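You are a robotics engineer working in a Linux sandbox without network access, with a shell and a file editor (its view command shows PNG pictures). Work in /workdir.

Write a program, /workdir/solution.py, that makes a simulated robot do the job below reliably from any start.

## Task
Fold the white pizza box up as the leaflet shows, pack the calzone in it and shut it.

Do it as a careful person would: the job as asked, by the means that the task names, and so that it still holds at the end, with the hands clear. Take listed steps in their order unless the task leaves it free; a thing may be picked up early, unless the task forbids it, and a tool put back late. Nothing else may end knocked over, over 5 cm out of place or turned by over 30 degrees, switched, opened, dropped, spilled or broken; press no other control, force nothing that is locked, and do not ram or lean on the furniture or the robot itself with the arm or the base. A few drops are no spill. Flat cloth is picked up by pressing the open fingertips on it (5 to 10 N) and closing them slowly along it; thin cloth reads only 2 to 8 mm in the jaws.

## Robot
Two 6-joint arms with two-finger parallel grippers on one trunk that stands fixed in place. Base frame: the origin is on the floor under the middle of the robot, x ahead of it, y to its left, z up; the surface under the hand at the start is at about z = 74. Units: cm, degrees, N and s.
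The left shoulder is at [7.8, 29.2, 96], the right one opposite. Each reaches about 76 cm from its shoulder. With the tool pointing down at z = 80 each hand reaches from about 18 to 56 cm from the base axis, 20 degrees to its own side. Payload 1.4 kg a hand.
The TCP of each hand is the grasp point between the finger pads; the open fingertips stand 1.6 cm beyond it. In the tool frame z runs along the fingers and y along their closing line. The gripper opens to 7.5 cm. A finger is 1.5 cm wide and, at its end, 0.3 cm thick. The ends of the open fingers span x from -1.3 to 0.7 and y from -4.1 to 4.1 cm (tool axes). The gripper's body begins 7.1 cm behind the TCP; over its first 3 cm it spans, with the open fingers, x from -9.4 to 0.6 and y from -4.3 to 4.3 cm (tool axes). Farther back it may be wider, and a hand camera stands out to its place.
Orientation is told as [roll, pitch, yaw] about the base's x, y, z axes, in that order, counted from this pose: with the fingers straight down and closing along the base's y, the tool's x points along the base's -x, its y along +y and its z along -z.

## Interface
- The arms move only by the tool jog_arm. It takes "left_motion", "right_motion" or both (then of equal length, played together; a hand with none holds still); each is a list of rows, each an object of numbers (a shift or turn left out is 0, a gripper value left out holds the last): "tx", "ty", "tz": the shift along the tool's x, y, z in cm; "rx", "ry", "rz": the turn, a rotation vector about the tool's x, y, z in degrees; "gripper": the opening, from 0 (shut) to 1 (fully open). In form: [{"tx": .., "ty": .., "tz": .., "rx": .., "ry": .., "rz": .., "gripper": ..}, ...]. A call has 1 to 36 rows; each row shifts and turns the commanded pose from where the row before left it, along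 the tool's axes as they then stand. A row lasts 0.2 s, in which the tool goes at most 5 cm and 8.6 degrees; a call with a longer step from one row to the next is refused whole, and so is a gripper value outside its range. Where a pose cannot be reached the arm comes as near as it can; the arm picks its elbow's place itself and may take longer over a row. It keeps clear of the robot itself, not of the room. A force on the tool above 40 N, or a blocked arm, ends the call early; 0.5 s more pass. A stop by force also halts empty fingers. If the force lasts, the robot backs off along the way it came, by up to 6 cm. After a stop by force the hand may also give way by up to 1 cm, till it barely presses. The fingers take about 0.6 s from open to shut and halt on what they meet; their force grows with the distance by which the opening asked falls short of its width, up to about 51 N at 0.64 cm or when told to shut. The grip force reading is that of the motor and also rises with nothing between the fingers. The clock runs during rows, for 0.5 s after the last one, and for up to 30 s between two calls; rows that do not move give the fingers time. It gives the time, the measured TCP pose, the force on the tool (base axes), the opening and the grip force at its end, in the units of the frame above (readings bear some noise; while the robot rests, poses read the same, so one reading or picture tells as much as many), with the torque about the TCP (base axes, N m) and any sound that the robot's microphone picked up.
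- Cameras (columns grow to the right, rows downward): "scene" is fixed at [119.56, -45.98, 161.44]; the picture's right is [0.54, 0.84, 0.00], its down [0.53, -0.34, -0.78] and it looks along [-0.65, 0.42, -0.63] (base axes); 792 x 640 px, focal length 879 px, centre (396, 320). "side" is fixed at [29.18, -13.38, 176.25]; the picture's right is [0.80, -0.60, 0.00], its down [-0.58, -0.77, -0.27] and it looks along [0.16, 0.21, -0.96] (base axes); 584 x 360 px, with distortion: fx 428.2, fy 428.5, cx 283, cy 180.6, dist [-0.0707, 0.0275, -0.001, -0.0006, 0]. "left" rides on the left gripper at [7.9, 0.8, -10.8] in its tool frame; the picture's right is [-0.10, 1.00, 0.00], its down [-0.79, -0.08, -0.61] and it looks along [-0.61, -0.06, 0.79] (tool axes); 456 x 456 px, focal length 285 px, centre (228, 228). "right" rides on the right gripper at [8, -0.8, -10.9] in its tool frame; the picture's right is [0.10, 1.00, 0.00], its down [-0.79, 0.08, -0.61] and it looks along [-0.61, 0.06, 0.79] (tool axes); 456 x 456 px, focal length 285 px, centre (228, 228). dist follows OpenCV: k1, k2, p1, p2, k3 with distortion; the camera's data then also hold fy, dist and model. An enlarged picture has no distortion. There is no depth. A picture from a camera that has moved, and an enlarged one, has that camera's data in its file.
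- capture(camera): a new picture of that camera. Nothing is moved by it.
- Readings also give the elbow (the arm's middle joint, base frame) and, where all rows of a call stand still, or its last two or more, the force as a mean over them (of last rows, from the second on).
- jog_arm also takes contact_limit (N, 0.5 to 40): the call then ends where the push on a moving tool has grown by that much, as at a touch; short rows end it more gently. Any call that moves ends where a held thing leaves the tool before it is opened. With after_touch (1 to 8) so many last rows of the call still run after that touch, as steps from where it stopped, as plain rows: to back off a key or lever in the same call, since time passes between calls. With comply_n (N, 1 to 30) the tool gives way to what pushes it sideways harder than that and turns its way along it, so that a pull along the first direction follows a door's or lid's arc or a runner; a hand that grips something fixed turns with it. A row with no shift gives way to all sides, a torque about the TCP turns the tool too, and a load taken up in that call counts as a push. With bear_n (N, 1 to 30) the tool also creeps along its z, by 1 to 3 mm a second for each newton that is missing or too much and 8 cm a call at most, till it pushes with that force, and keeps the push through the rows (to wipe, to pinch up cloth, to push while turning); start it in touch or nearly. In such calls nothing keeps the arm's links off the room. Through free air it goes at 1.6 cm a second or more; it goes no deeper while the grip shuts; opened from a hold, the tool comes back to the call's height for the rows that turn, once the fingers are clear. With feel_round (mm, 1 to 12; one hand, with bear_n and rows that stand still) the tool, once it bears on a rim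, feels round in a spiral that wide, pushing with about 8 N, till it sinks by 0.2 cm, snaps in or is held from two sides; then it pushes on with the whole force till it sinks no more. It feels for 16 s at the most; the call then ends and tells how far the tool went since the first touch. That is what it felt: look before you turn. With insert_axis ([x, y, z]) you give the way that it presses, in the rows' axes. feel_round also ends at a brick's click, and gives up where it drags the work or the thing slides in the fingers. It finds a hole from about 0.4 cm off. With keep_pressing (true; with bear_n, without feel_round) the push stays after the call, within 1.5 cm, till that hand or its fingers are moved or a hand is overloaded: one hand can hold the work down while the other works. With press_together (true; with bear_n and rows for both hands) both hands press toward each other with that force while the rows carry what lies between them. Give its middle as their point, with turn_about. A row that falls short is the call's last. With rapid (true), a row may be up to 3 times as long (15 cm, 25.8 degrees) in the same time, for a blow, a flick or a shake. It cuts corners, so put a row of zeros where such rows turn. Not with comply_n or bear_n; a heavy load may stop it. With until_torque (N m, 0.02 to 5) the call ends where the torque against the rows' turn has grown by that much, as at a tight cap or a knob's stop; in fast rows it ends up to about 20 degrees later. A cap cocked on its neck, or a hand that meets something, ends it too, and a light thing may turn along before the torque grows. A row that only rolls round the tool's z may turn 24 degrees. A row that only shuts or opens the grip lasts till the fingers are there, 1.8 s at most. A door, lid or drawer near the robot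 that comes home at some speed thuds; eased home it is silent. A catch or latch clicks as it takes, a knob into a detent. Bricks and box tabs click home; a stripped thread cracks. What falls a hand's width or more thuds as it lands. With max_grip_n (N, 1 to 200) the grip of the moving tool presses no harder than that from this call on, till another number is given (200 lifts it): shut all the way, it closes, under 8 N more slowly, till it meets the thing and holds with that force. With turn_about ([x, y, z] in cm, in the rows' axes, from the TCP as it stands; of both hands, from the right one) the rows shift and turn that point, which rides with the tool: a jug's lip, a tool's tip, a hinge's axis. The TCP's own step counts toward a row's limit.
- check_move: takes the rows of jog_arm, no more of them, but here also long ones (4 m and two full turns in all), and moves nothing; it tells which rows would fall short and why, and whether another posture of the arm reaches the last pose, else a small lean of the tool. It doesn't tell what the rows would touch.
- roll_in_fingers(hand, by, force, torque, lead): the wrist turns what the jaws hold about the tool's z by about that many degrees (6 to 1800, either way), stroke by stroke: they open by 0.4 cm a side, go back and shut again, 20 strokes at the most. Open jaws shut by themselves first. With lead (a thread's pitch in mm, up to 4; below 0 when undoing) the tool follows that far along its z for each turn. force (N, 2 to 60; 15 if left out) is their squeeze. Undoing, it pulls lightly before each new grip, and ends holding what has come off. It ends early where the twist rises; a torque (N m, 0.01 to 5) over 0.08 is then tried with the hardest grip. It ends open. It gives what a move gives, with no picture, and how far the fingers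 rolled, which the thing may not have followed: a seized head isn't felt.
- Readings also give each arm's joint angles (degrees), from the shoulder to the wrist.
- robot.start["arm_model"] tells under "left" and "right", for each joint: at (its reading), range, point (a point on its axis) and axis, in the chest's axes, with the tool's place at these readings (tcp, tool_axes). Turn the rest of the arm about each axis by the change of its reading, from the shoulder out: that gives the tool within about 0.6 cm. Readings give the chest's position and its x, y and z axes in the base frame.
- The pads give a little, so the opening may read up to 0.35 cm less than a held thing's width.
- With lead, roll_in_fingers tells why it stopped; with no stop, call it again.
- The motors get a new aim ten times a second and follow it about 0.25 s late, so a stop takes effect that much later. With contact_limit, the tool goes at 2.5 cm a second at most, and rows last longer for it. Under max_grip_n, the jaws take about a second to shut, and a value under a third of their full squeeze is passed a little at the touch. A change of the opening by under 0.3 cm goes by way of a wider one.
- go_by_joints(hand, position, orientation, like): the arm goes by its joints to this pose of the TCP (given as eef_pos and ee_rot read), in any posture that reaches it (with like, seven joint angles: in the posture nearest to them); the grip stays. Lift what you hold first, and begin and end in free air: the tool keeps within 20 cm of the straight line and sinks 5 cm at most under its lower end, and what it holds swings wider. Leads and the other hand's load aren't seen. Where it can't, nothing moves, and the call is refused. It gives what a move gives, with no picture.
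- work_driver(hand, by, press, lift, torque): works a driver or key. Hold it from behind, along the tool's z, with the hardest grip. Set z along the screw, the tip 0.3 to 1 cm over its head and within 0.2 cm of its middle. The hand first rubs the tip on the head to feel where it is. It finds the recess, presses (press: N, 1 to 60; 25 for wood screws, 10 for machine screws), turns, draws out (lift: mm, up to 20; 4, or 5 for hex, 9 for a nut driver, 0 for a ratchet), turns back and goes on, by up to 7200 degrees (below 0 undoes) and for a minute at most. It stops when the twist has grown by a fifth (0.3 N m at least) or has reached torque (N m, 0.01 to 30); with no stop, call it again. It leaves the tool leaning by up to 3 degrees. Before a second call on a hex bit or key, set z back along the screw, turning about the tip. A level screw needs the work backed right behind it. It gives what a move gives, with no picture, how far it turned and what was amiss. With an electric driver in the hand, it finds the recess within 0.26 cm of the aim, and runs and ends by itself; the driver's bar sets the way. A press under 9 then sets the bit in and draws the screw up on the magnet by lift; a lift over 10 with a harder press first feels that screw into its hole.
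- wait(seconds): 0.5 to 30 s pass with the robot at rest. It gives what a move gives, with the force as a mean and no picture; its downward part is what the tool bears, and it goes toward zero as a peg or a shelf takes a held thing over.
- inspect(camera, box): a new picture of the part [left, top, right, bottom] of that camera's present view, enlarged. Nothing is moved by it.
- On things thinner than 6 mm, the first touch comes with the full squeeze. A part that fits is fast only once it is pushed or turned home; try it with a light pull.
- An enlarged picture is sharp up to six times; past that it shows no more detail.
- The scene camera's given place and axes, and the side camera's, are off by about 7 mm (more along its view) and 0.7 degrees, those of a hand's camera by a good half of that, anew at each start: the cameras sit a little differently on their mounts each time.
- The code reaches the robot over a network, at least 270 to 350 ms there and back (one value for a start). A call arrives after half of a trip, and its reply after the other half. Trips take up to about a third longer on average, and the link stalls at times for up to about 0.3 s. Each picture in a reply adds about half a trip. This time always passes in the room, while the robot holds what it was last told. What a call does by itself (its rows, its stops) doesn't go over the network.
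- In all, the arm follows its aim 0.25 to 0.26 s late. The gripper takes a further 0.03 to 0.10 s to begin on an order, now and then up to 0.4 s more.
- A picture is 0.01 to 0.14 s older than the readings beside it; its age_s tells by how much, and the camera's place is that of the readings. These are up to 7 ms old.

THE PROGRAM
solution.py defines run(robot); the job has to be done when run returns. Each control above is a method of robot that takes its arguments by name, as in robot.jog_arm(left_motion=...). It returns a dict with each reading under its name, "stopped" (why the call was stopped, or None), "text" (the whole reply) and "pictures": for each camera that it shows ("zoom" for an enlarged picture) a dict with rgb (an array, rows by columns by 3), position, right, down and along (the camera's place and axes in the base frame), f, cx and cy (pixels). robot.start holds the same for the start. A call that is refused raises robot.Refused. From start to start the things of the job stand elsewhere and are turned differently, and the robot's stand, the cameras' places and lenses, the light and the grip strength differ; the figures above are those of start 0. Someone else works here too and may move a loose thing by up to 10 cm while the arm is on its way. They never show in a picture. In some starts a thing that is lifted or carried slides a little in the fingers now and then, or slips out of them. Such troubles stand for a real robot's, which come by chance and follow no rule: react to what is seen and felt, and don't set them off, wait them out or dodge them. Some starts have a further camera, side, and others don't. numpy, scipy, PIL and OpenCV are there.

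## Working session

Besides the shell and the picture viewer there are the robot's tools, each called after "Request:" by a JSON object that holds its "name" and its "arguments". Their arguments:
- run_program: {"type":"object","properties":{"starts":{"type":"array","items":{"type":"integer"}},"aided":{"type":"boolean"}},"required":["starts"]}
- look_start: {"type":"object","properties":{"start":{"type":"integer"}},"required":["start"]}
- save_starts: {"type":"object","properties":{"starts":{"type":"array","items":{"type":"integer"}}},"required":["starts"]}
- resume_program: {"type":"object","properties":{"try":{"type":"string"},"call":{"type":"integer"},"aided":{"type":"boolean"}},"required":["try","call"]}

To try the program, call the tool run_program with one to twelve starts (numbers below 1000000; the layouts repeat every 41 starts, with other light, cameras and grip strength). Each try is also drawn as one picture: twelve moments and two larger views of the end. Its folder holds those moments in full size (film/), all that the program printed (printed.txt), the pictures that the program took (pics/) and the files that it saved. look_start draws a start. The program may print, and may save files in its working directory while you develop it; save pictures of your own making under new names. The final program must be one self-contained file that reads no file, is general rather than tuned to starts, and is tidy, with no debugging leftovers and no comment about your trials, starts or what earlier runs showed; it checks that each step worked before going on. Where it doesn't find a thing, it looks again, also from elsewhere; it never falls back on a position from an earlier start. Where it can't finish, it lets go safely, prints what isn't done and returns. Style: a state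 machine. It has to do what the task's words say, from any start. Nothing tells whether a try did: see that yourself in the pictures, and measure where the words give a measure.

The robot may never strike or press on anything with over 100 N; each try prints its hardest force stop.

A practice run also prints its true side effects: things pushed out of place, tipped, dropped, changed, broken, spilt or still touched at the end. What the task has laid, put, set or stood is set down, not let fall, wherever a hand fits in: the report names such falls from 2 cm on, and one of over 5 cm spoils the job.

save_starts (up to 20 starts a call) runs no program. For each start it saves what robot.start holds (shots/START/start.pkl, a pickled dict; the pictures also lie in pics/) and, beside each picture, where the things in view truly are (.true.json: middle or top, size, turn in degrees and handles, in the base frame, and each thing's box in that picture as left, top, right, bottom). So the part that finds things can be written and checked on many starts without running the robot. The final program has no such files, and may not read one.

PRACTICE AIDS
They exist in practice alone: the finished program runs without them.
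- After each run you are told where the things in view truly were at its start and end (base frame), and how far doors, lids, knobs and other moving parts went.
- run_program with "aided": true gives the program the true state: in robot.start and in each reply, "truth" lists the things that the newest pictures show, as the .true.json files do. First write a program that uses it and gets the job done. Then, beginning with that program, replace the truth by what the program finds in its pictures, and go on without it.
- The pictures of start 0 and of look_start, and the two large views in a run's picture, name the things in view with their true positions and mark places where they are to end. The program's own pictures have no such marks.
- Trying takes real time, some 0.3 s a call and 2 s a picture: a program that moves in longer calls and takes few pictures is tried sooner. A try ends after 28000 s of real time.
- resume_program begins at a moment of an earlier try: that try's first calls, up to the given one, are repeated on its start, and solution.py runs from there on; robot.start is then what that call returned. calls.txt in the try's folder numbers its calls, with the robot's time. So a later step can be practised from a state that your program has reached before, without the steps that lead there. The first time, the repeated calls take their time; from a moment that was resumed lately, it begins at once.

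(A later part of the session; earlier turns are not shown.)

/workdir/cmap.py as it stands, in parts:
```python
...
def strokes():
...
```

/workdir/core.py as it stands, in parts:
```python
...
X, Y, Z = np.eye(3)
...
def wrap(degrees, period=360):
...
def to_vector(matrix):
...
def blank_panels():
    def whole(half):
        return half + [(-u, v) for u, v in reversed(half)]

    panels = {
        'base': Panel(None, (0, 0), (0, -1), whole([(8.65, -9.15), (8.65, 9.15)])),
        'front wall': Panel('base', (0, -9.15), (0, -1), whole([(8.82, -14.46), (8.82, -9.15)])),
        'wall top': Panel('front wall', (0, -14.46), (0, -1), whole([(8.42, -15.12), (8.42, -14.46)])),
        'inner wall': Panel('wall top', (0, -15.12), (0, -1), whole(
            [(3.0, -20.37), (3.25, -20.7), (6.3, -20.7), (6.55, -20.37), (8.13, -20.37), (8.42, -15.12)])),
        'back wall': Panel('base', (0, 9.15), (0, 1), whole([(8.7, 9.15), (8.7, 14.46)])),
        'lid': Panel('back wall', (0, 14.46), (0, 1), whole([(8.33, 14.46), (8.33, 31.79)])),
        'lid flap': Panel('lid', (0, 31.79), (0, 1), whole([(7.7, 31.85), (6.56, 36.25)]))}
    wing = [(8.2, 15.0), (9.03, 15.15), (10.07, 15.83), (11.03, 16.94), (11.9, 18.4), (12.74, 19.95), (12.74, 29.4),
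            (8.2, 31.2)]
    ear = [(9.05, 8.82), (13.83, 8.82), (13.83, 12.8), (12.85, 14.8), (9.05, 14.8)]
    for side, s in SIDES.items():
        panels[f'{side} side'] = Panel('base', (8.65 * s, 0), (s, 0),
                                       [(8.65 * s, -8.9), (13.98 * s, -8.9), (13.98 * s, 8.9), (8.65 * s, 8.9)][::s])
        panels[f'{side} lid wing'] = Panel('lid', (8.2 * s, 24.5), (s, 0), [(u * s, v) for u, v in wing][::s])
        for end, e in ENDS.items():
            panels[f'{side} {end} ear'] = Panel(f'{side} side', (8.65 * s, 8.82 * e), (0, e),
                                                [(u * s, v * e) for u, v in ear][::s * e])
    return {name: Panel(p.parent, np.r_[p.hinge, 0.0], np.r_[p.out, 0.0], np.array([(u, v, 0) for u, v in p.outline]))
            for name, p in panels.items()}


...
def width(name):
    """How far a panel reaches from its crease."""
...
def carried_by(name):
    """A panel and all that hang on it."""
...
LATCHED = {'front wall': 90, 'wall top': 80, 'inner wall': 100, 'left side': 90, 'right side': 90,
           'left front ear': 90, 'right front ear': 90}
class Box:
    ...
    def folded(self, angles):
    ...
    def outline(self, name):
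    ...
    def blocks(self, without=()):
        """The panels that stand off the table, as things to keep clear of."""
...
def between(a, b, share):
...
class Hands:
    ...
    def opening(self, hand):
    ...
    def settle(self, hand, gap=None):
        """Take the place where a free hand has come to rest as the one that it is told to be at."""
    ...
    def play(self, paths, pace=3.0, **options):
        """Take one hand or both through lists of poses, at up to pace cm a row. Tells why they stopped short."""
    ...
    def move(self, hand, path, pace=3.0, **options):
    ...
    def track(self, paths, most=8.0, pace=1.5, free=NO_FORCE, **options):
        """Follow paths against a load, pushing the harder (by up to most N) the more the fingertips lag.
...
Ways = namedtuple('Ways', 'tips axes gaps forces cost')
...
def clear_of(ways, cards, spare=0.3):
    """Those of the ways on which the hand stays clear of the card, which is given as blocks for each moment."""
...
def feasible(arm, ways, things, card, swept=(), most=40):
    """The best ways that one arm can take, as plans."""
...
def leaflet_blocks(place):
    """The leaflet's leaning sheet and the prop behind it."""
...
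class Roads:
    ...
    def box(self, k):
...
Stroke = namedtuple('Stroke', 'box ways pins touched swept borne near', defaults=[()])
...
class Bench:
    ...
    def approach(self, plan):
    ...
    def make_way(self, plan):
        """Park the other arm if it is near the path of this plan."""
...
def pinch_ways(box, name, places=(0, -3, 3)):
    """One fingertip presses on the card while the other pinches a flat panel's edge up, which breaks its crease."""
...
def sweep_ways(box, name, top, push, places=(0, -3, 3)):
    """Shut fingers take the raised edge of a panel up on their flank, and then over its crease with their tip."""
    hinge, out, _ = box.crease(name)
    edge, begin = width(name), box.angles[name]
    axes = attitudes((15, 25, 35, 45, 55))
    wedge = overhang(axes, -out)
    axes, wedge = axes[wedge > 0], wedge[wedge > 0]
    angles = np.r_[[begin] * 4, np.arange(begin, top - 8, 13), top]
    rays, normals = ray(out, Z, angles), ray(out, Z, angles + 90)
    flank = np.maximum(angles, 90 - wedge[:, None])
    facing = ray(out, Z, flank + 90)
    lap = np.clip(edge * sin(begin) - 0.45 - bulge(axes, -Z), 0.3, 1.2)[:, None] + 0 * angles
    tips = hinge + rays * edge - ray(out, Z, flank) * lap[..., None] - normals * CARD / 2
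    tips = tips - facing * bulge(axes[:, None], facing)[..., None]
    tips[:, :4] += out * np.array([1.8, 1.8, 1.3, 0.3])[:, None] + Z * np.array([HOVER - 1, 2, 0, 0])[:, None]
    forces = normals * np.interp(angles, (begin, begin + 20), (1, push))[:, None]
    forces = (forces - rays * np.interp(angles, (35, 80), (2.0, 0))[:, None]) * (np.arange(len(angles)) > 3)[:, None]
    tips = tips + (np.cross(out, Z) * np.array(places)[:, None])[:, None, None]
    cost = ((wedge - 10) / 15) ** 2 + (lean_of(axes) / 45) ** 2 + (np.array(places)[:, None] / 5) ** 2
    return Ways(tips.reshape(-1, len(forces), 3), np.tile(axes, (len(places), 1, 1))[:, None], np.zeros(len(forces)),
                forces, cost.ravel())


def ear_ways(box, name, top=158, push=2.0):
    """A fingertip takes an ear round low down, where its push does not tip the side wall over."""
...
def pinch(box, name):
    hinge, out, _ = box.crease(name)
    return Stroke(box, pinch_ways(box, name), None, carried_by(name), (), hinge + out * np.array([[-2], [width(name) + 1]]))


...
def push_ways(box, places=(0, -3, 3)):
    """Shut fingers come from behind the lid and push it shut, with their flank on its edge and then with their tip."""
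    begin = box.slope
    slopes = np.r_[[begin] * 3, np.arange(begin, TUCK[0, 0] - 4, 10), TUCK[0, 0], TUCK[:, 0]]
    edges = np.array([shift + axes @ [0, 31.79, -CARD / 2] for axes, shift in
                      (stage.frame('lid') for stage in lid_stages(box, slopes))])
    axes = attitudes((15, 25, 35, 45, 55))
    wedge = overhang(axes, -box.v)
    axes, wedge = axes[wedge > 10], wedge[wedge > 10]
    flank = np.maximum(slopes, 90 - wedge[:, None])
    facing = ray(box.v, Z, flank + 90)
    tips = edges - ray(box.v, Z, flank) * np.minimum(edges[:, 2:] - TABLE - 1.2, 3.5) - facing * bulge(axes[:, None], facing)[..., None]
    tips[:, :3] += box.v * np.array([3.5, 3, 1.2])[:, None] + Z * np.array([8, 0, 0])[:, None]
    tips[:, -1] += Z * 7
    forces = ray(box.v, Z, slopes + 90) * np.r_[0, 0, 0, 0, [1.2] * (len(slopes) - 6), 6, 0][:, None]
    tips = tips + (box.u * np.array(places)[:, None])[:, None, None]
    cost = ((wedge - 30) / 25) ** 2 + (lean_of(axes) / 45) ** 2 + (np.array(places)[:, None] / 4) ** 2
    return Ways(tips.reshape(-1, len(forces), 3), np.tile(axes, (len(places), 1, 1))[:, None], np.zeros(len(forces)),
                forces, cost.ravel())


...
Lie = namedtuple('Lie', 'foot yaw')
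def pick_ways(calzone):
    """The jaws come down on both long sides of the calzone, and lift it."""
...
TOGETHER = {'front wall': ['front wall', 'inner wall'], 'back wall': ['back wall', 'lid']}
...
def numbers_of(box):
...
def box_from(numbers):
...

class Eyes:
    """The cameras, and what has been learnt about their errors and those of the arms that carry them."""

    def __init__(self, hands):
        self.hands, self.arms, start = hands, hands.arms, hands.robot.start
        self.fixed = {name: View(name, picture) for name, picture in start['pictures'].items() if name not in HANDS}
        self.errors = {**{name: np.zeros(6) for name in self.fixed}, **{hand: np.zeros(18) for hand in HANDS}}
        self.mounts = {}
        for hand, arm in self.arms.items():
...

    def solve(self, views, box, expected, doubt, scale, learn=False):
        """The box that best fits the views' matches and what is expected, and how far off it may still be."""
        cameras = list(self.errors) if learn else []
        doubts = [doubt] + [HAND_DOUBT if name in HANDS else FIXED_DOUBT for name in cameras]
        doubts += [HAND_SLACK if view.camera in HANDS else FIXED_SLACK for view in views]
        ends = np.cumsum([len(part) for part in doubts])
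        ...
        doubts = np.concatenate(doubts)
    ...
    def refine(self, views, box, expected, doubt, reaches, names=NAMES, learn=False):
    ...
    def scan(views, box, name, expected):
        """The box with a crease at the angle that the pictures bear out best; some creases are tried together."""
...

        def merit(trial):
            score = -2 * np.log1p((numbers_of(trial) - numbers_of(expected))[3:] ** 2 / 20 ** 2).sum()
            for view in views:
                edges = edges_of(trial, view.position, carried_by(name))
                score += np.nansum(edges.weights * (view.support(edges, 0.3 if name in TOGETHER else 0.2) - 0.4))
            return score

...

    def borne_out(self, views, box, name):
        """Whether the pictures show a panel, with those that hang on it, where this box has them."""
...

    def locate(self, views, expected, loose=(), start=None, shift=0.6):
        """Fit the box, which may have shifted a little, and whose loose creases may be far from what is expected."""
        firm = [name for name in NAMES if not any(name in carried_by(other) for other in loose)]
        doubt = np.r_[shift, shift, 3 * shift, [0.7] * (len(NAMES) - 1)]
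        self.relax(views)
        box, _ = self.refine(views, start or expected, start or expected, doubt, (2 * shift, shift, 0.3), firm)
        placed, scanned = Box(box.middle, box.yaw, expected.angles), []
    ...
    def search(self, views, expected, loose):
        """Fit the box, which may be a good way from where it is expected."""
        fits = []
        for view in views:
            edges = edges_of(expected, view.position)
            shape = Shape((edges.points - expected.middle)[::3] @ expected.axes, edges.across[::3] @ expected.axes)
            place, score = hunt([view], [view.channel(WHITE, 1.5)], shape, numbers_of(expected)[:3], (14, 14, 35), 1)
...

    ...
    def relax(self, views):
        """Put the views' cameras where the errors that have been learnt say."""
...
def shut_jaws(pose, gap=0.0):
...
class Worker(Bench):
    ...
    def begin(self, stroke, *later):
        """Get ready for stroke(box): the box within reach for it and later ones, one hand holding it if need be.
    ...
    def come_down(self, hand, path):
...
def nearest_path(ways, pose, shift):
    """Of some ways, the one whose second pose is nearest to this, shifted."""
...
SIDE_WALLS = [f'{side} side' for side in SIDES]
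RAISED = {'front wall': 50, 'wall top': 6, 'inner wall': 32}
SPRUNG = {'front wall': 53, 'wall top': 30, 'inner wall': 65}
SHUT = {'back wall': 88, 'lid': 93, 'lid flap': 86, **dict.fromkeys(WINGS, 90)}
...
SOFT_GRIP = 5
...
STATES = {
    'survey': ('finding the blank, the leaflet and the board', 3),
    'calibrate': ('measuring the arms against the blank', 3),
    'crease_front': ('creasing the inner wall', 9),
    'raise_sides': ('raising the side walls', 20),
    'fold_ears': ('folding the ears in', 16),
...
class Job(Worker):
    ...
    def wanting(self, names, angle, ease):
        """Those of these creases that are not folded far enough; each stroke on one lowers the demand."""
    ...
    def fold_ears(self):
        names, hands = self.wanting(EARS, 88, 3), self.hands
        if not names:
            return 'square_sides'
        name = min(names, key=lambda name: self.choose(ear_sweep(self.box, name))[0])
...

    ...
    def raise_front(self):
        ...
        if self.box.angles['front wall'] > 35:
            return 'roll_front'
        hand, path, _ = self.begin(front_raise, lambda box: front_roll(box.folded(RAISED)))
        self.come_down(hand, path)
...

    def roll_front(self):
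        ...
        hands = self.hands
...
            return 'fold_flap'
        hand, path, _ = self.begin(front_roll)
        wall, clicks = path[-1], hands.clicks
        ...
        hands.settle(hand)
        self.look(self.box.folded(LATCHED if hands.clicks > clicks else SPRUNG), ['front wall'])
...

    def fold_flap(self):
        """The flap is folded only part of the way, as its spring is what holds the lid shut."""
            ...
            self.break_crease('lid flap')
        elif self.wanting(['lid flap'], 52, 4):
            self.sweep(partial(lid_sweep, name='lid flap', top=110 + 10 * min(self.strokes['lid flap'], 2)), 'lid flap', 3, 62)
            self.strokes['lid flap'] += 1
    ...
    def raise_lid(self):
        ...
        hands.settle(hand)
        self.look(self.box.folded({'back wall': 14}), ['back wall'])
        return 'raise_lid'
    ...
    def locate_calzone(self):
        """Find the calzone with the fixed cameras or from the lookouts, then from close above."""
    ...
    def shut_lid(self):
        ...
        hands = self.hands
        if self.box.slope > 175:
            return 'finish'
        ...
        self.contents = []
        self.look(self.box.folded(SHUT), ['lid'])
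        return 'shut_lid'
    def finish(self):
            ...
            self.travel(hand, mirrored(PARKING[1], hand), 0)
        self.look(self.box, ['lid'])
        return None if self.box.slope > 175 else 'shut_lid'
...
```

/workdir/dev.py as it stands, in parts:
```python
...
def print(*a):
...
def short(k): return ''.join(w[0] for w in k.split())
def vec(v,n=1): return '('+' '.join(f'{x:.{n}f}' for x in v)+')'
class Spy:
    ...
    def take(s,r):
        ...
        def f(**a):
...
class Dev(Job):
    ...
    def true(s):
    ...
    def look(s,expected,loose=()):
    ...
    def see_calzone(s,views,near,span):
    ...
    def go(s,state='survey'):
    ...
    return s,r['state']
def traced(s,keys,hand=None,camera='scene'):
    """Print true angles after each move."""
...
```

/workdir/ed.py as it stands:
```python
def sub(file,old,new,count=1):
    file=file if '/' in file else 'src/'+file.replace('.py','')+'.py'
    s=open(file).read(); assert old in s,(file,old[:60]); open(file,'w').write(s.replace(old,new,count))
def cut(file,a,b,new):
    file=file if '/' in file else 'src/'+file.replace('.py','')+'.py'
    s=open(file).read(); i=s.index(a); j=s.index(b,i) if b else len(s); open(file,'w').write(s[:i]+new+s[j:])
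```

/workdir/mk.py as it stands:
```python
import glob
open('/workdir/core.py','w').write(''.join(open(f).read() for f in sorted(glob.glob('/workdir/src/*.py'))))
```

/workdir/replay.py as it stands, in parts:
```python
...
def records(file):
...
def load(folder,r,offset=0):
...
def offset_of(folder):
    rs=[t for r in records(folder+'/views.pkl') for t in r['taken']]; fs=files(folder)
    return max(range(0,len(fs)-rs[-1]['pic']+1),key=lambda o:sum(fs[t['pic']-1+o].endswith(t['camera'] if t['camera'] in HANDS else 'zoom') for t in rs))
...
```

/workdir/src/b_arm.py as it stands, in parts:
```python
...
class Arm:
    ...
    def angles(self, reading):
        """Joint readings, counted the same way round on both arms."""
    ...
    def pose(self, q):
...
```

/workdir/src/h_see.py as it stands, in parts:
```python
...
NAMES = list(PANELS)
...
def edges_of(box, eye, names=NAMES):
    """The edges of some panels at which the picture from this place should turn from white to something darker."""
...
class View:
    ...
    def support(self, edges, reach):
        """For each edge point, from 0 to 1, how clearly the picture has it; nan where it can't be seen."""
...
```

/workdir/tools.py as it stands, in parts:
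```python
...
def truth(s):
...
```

```bash
cd /workdir; cat > t6.py <<'E'
from replay import *
for n,call in ((134,478),(142,390),(145,451),(142,471),(142,556),(127,609),(135,539),(134,844),(145,782),(135,1014),(134,953),(145,894)):
  folder=f'runs/085_start{n}'; o=offset_of(folder)
  r=[r for r in records(folder+'/views.pkl') if r['kind']=='look' and r['call']==call][0]
  e,views=load(folder,r,o); views=views[:2+len(e.fixed)]; X=box_from(r['expected']); T=box_from(r['true']); name='back wall' if r['loose'][0]=='lid' else r['loose'][0]
  if X.latched: X=X.folded(LATCHED)
  if name=='back wall': X=X.folded({k:T.angles[k] for k in NAMES[1:] if k not in('back wall','lid')})
  firm=[k for k in NAMES if k not in carried_by(name)]
  e.relax(views); box,_=e.refine(views,X,X,np.r_[.6,.6,1.8,[.7]*14],(1.2,.6,.3),firm)
  best=e.scan(views,box,name,X); tr=box.folded({k:T.angles[k] for k in carried_by(name)})
  out=f'{n}@{call}'
  for lab,b in (('best',best),('true',tr),('exp',box)):
    m=[0,0]
    for v in views:
        ed=edges_of(b,v.position,carried_by(name)); su=v.support(ed,.3); m[0]+=np.nansum(ed.weights*su); m[1]+=np.sum(ed.weights*np.isfinite(su))
    out+=f" | {lab} {[round(b.angles[k]) for k in carried_by(name)[:3-(name=='back wall')]]} {m[0]:.0f}/{m[1]:.0f}"
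  print(out)
E
python3 t6.py; sed -n 150,200p src/h_see.py
```

```text
134@478 | best [54, 8, 50] 50/71 | true [51, 6, 28] 39/49 | exp [50, 6, 32] 32/46
142@390 | best [36, 7, 48] 84/116 | true [51, 1, 27] 56/87 | exp [50, 6, 32] 38/101
145@451 | best [36, 7, 48] 46/65 | true [51, 4, 25] 28/34 | exp [50, 6, 32] 16/47
142@471 | best [54, 20, 66] 25/68 | true [90, 90, 89] 20/45 | exp [53, 30, 65] 19/65
142@556 | best [42, 31, 81] 31/75 | true [90, 90, 90] 21/45 | exp [53, 30, 65] 17/65
127@609 | best [48, 35, 85] 149/165 | true [52, 38, 79] 153/164 | exp [53, 30, 65] 86/143
135@539 | best [90, 80, 100] 34/59 | true [90, 86, 93] 35/65 | exp [90, 80, 100] 36/61
134@844 | best [11, 1] 140/168 | true [13, -3] 157/169 | exp [14, 1] 90/164
145@782 | best [11, 1] 104/127 | true [14, -3] 102/125 | exp [14, 1] 99/126
135@1014 | best [0, 4] 80/85 | true [6, -3] 77/80 | exp [88, 93] 11/93
134@953 | best [88, 84] 51/93 | true [88, 94] 8/40 | exp [88, 93] 17/50
145@894 | best [55, 73] 2/12 | true [40, 28] 3/22 | exp [88, 93] 0/28
        values = cv2.remap(image, maps, None, cv2.INTER_LINEAR, borderMode=cv2.BORDER_CONSTANT, borderValue=np.nan)
        return values.ravel()[:len(flat)].reshape(pixels.shape[:-1])

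    def drops(self, edges, reach):
        """By what share the picture darkens across edges, pixel by pixel up to reach cm off them, and how far off."""
        pixel = np.linalg.norm(edges.points - self.position, axis=-1) / self.f
        here = self.project(edges.points)
        way = self.project(edges.points + edges.across * pixel[:, None]) - here
        stretch = np.linalg.norm(way, axis=-1) + 1e-9
        count = int(np.clip(reach / np.median(np.r_[pixel / stretch, 1]), 1, 60)) + 1
        steps = np.arange(-count - 1.5, count + 2)
        blue = self.sample(self.blue, here[:, None] + (way / stretch[:, None])[:, None] * steps[:, None])
        drops = (blue[:, :-3] - blue[:, 3:]) / (np.maximum(blue[:, :-3], blue[:, 1:-2]) + 8)
        return drops, (pixel / stretch)[:, None] * (steps[:-3] + 1.5), blue[:, :-3] - blue[:, 3:]

    def support(self, edges, reach):
        """For each edge point, from 0 to 1, how clearly the picture has it; nan where it can't be seen."""
        drops, offsets, _ = self.drops(edges, reach)
        clear = np.clip((np.nan_to_num(drops) - 0.08) / 0.17, 0, 1) * np.exp(-0.5 * (offsets / (reach + np.abs(offsets).max(1, keepdims=True) * 0.2)) ** 2)
        return np.where(np.isnan(drops[:, drops.shape[1] // 2]), np.nan, clear.max(1, initial=0))

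    def match(self, box, reach, names=NAMES):
        """Find the box's edges near where they should be, each as a plane through the camera."""
        edges = edges_of(box, self.position, names)
        drops, offsets, steps = self.drops(edges, reach)
        seen = ~np.isnan(drops[:, drops.shape[1] // 2])
        drops, steps = np.nan_to_num(drops), np.nan_to_num(steps)
        peaks = (steps[:, 1:-1] >= steps[:, :-2]) & (steps[:, 1:-1] >= steps[:, 2:])
        merit = np.minimum(drops[:, 1:-1], 0.35) * peaks * np.exp(-0.5 * (offsets[:, 1:-1] / reach) ** 2)
        rows, best = np.arange(len(drops)), merit.argmax(1) + 1
        before, at, after = (steps[rows, best + k] for k in (-1, 0, 1))
        offset = offsets[rows, best] + (offsets[:, 1] - offsets[:, 0]) * np.clip(
            0.5 * (before - after) / np.minimum(before - 2 * at + after, -1e-6), -0.5, 0.5)
        found = seen & (merit.max(1) > 0.07) & (drops[rows, best] > 0.14) & (before > 0) & (after > 0)
        planes = unit(np.cross(edges.along, edges.points + edges.across * offset[:, None] - self.position))
        axes, shifts = frames_of(box)
        flat = apply(inverse(axes[edges.panels]), edges.points - shifts[edges.panels])
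        self.matches = edges.panels[found], flat[found], planes[found] @ self.axes, edges.weights[found]


WHITE, DARK, ORANGE = (-1, 0, 1), (-0.8, 0, 0), (0.8, 0, -0.6)


def hunt(views, images, shape, middle, spans, finest=0.5):
    """The place (x, y, yaw) near middle at which the images are highest inside a shape and lowest round it."""
    radius = np.linalg.norm(shape.points[:, :2], axis=1).max()
    step = np.array([3.6, 3.6, min(np.degrees(3.6 / radius) * 1.5, 15)])
    counts = np.ceil(np.divide(spans, step)).astype(int)
    places = middle + np.stack(np.meshgrid(*(np.arange(-n, n + 1) for n in counts)), -1).reshape(-1, 3) * step
    around = np.array(list(itertools.product(*((-1, 0, 1) if span else (0,) for span in spans))))
    while True:
```

```bash
cd /workdir; python3 - <<'E'
from ed import *
sub('i_eyes',"edges_of(trial, view.position, carried_by(name))\n                score","edges_of(trial, view.position, NAMES if name in TOGETHER else carried_by(name))\n                score")
sub('./t6.py',"edges_of(b,v.position,carried_by(name))","edges_of(b,v.position)")
sub('./t6.py',"best=e.scan(views,box,name,X);","t=time.process_time(); best=e.scan(views,box,name,X); t=time.process_time()-t;")
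sub('./t6.py',"print(out)","print(out,round(t,1))")
sub('./t6.py',"  if X.latched","  if X.angles['front wall']==50: X=X.folded({'front wall':51,'wall top':3,'inner wall':26})\n  if X.latched")
E
python3 mk.py; python3 t6.py
```

```text
134@478 | best [48, 5, 31] 444/493 | true [51, 6, 28] 451/506 | exp [51, 3, 26] 439/492 1.8
142@390 | best [36, 7, 48] 514/624 | true [51, 1, 27] 489/596 | exp [51, 3, 26] 488/595 1.7
145@451 | best [36, 7, 48] 290/322 | true [51, 4, 25] 273/292 | exp [51, 3, 26] 274/292 1.7
142@471 | best [42, 31, 81] 375/446 | true [90, 90, 89] 384/475 | exp [53, 30, 65] 368/444 1.8
142@556 | best [42, 31, 81] 372/444 | true [90, 90, 90] 379/475 | exp [53, 30, 65] 355/434 1.8
127@609 | best [60, 30, 78] 556/608 | true [52, 38, 79] 582/668 | exp [53, 30, 65] 521/627 1.8
135@539 | best [90, 80, 100] 429/495 | true [90, 86, 93] 430/501 | exp [90, 80, 100] 432/497 1.8
134@844 | best [11, 1] 414/561 | true [13, -3] 444/562 | exp [14, 1] 366/558 1.2
145@782 | best [11, 1] 439/567 | true [14, -3] 438/564 | exp [14, 1] 434/565 1.2
135@1014 | best [0, 4] 300/372 | true [6, -3] 298/368 | exp [88, 93] 204/342 1.2
134@953 | best [77, 99] 157/254 | true [88, 94] 132/227 | exp [88, 93] 141/237 1.2
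145@894 | best [55, 73] 39/214 | true [40, 28] 43/247 | exp [88, 93] 38/243 1.2
```

```bash
cd /workdir; cat > e2.py <<'E'
from ed import *
cut('i_eyes','''        def merit(trial):
            score = -2''','''    def borne_out''','''        names, reach, usual = (NAMES, 0.3, 0.7) if name in TOGETHER else (carried_by(name), 0.2, 0.4)

        def merit(trial):
            score = -2 * np.log1p((numbers_of(trial) - numbers_of(expected))[3:] ** 2 / 20 ** 2).sum()
            for view in views:
                edges = edges_of(trial, view.position, names)
                score += np.nansum(edges.weights * (view.support(edges, reach) - usual))
            return score + 12 * (trial is box)

        return max(trials + [box] * (name in TOGETHER), key=merit)

''')
sub('k_job',"RAISED = {'front wall': 50, 'wall top': 6, 'inner wall': 32}\nSPRUNG = {'front wall': 53, 'wall top': 30, 'inner wall': 65}","RAISED = {'front wall': 51, 'wall top': 3, 'inner wall': 27}\nSPRUNG = {'front wall': 52, 'wall top': 36, 'inner wall': 76}")
sub('k_job',"if self.box.angles['front wall'] > 82 and self.box.bend > 165:","if self.box.latched:")
sub('k_job','''        self.look(self.box.folded(LATCHED if hands.clicks > clicks else SPRUNG), ['front wall'])
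        return 'roll_front' if self.box.bend > 165 else 'square_sides'
''','''        if hands.clicks >= clicks + 2:
            self.look(self.box.folded(LATCHED))
        else:
            self.look(self.box.folded(LATCHED if hands.clicks > clicks else SPRUNG), ['front wall'])
        return 'roll_front' if self.box.latched else 'square_sides'
''')
sub('k_job',"return 'roll_front'\n        hand, path, _ = self.begin(front_raise","return 'roll_front'\n        hand, path, _ = self.begin(front_raise")
sub('k_job',"            return 'fold_flap'\n        hand, path, _ = self.begin(front_roll)","            return 'fold_flap'\n        hand, path, _ = self.begin(front_roll)")
sub('k_job',"        if not names:\n            return 'raise_lid'","        if not names:\n            return 'fold_flap' if self.flap_wanting() else 'raise_lid'")
sub('k_job',"elif self.wanting(['lid flap'], 52, 4):","elif self.flap_wanting():")
sub('k_job',"    def fold_flap(self):","    def flap_wanting(self):\n        return self.wanting(['lid flap'], 54, 3)\n\n    def fold_flap(self):")
sub('k_job',"top=110 + 10 * min(self.strokes['lid flap'], 2)","top=113 + 5 * min(self.strokes['lid flap'], 3)")
sub('k_job',"""        self.look(self.box.folded(SHUT), ['lid'])""","""        self.look(self.box.folded(SHUT), ['back wall'])""")
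sub('k_job',"self.look(self.box, ['lid'])","self.look(self.box, ['back wall'])")
sub('k_job',"self.box.slope > 175","self.box.slope > 172",2)
sub('k_job',"self.look(self.box.folded({'back wall': 14}), ['back wall'])","self.look(self.box.folded({'back wall': 14, 'lid': -2.5}), ['back wall'])")
sub('g_folds',"""    return Stroke(box, pinch_ways(box, name), None, carried_by(name), (), hinge + out * np.array([[-2], [width(name) + 1]]))""",
"""    ways = pinch_ways(box, name)
    ways = clear_of(ways, [box.blocks(carried_by(name))] * len(ways.gaps), 0.8)
    return Stroke(box, ways, None, carried_by(name), (), hinge + out * np.array([[-2], [width(name) + 1]]))""")
sub('g_folds',"""    tips[:, :3] += box.v * np.array([3.5, 3, 1.2])[:, None] + Z * np.array([8, 0, 0])[:, None]
""","""    behind = np.maximum((box.outline('lid flap') @ box.v).max() + 2.2 - tips[:, 0] @ box.v, 3)
    tips[:, :3] += box.v * (behind[:, None] * [1, 1, 0] + [0.5, 0, 1.2])[..., None] + Z * np.array([8, 0, 0])[:, None]
""")
sub('g_folds',"""    return Ways(tips.reshape(-1, len(forces), 3), np.tile(axes, (len(places), 1, 1))[:, None], np.zeros(len(forces)),
                forces, cost.ravel())


def tuck_ways""","""    return clear_of(Ways(tips.reshape(-1, len(forces), 3), np.tile(axes, (len(places), 1, 1))[:, None],
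                         np.zeros(len(forces)), forces, cost.ravel()), [box.blocks()] * 2)


def tuck_ways""")
sub('i_eyes',"""        fits = []
        for view in views:
            edges = edges_of(expected, view.position)
""","""        fits = []
        for view in views:
            edges = edges_of(expected, view.position, firm_of(loose))
""")
sub('i_eyes',"""        firm = [name for name in NAMES if not any(name in carried_by(other) for other in loose)]
""","")
sub('i_eyes',"(2 * shift, shift, 0.3), firm)","(2 * shift, shift, 0.3), firm_of(loose))")
sub('i_eyes',"class Eyes:",'''def firm_of(loose):
    """The panels that do not move with these creases."""
    return [name for name in NAMES if not any(name in carried_by(other) for other in loose)]


class Eyes:''')
cut('./dev.py','def traced(',None,'''def traced(s,states,quiet=()):
    """Write the hands' places, and the true angles, after each move of a stroke."""
    hands=s.hands; play=hands.play; s.on=False
    def g(paths,*a,**k):
        r=play(paths,*a,**k); names=[f.name for f in traceback.extract_stack()]
        if 'travel' in names or 'lookout' in names or 'unpin' in names: return r
        state=[n for n in names if n in STATES or n in('break_crease','slide','carry','sweep')][-1]
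        seen=state in states
        if seen and (state!='break_crease' or k.get('max_grip_n')==14 or a==(1.0,)): s.spy.capture(camera='scene' if state!='break_crease' else list(paths)[0])
        t=s.true() or s.box; loc=lambda x:vec((x-s.box.middle)@s.box.axes)
        line=f"{s.spy.n} {state}"
        for h in paths:
            p=paths[h][-1]; line+=f" {h[0]} goal{loc(p.tip)} lag{vec((p.tip-hands.pose(h)[0])@s.box.axes)} rot{vec(to_vector(p.axes@hands.pose(h)[1].T)@s.box.axes,0)} f{vec(hands.goal[h].force@s.box.axes,0)} w{hands.opening(h):.2f}"
        if seen:
            line+=' |'+''.join(f' {short(k)}{v:.0f}' for k,v in t.angles.items() if abs(v-s.traced.get(k,0))>1.5); s.traced.update({k:v for k,v in t.angles.items() if abs(v-s.traced.get(k,0))>1.5})
            line+=f" b{vec(np.r_[((t.middle+np.r_[s.gauge[:2],0]-s.box.middle)@s.box.axes)[:2],wrap(t.yaw+s.gauge[2]-s.box.yaw)])}"+f" tilt{s.spy.truth['box']['tilt']}"*(s.spy.truth['box']['tilt']>0.5)
            c=s.spy.truth.get('calzone')
            if state=='pack' and c: line+=f" cz{c['centre']} {c['yaw']} tip{vec(hands.pose(list(paths)[0])[0])}"
        with open('trace.txt','a') as f: builtins.print(line,r or '',file=f)
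        return r
    s.traced={}; hands.play=g
''')
E
python3 e2.py && python3 mk.py && python3 t6.py; cat > solution.py <<'E'
import sys; sys.path.insert(0,'/workdir')
from dev import *
class D(Dev):
    def crease_front(s): return 'pack'
    def shut_lid(s): raise Stop
    def arrange(s,rate): pass
    def pack_plans(s,calzone,box):
        best=(np.inf,None,None)
        for arm in s.arms.values():
            for pick in feasible(arm,pick_ways(calzone),leaflet_blocks(s.leaflet),[],most=1):
                if pick.cost<best[0]: best=(pick.cost,pick,None)
        return best
    def pack(s):
        hands=s.hands; calzone=s.locate_calzone(); _,pick,_=s.pack_plans(calzone,s.box); hand=pick.hand
        s.make_way(pick); s.approach(pick)
        seen=s.see_calzone([s.eyes.take(hand)],calzone.foot,3)
        calzone=Lie(seen.foot,calzone.yaw+wrap(seen.yaw-calzone.yaw,180))
        path=nearest_path(pick_ways(calzone),pick.path[1],0); print('   axes',path[2].axes[2].round(2),hand)
        s.come_down(hand,path); hands.track({hand:path[2:3]},4); s.spy.capture(camera=hand)
        at=hands.goal[hand]
        hands.move(hand,[shut_jaws(at)]*9,max_grip_n=SOFT_GRIP); s.spy.capture(camera=hand)
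        up=shut_jaws(between(path[2],path[3],.2))
        hands.move(hand,[up],1.5,max_grip_n=SOFT_GRIP); hands.move(hand,[up]*15,max_grip_n=SOFT_GRIP); s.spy.capture(camera=hand)
        hands.move(hand,[shut_jaws(path[2])],1.5,max_grip_n=SOFT_GRIP); hands.move(hand,path[2:3]*4+path[:1],2); hands.settle(hand)
        if s.count['pack']>=2: raise Stop
        return 'pack'
def run(robot):
    d=D(robot); d.TROUBLES=2; traced(d,['pack']); d.go()
E
```

```text
134@478 | best [51, 3, 26] 439/492 | true [51, 6, 28] 451/506 | exp [51, 3, 26] 439/492 1.8
142@390 | best [51, 3, 26] 488/595 | true [51, 1, 27] 489/596 | exp [51, 3, 26] 488/595 1.8
145@451 | best [51, 3, 26] 274/292 | true [51, 4, 25] 273/292 | exp [51, 3, 26] 274/292 1.9
142@471 | best [53, 30, 65] 368/444 | true [90, 90, 89] 384/475 | exp [53, 30, 65] 368/444 1.9
142@556 | best [53, 30, 65] 355/434 | true [90, 90, 90] 379/475 | exp [53, 30, 65] 355/434 2.0
127@609 | best [60, 30, 78] 556/608 | true [52, 38, 79] 582/668 | exp [53, 30, 65] 521/627 1.8
135@539 | best [90, 80, 100] 432/497 | true [90, 86, 93] 430/501 | exp [90, 80, 100] 432/497 1.8
134@844 | best [11, 1] 414/561 | true [13, -3] 444/562 | exp [14, 1] 366/558 1.2
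145@782 | best [14, 1] 434/565 | true [14, -3] 438/564 | exp [14, 1] 434/565 1.3
135@1014 | best [0, 4] 300/372 | true [6, -3] 298/368 | exp [88, 93] 204/342 1.4
134@953 | best [88, 93] 141/237 | true [88, 94] 132/227 | exp [88, 93] 141/237 1.2
145@894 | best [55, 73] 39/214 | true [40, 28] 43/247 | exp [88, 93] 38/243 1.3
```

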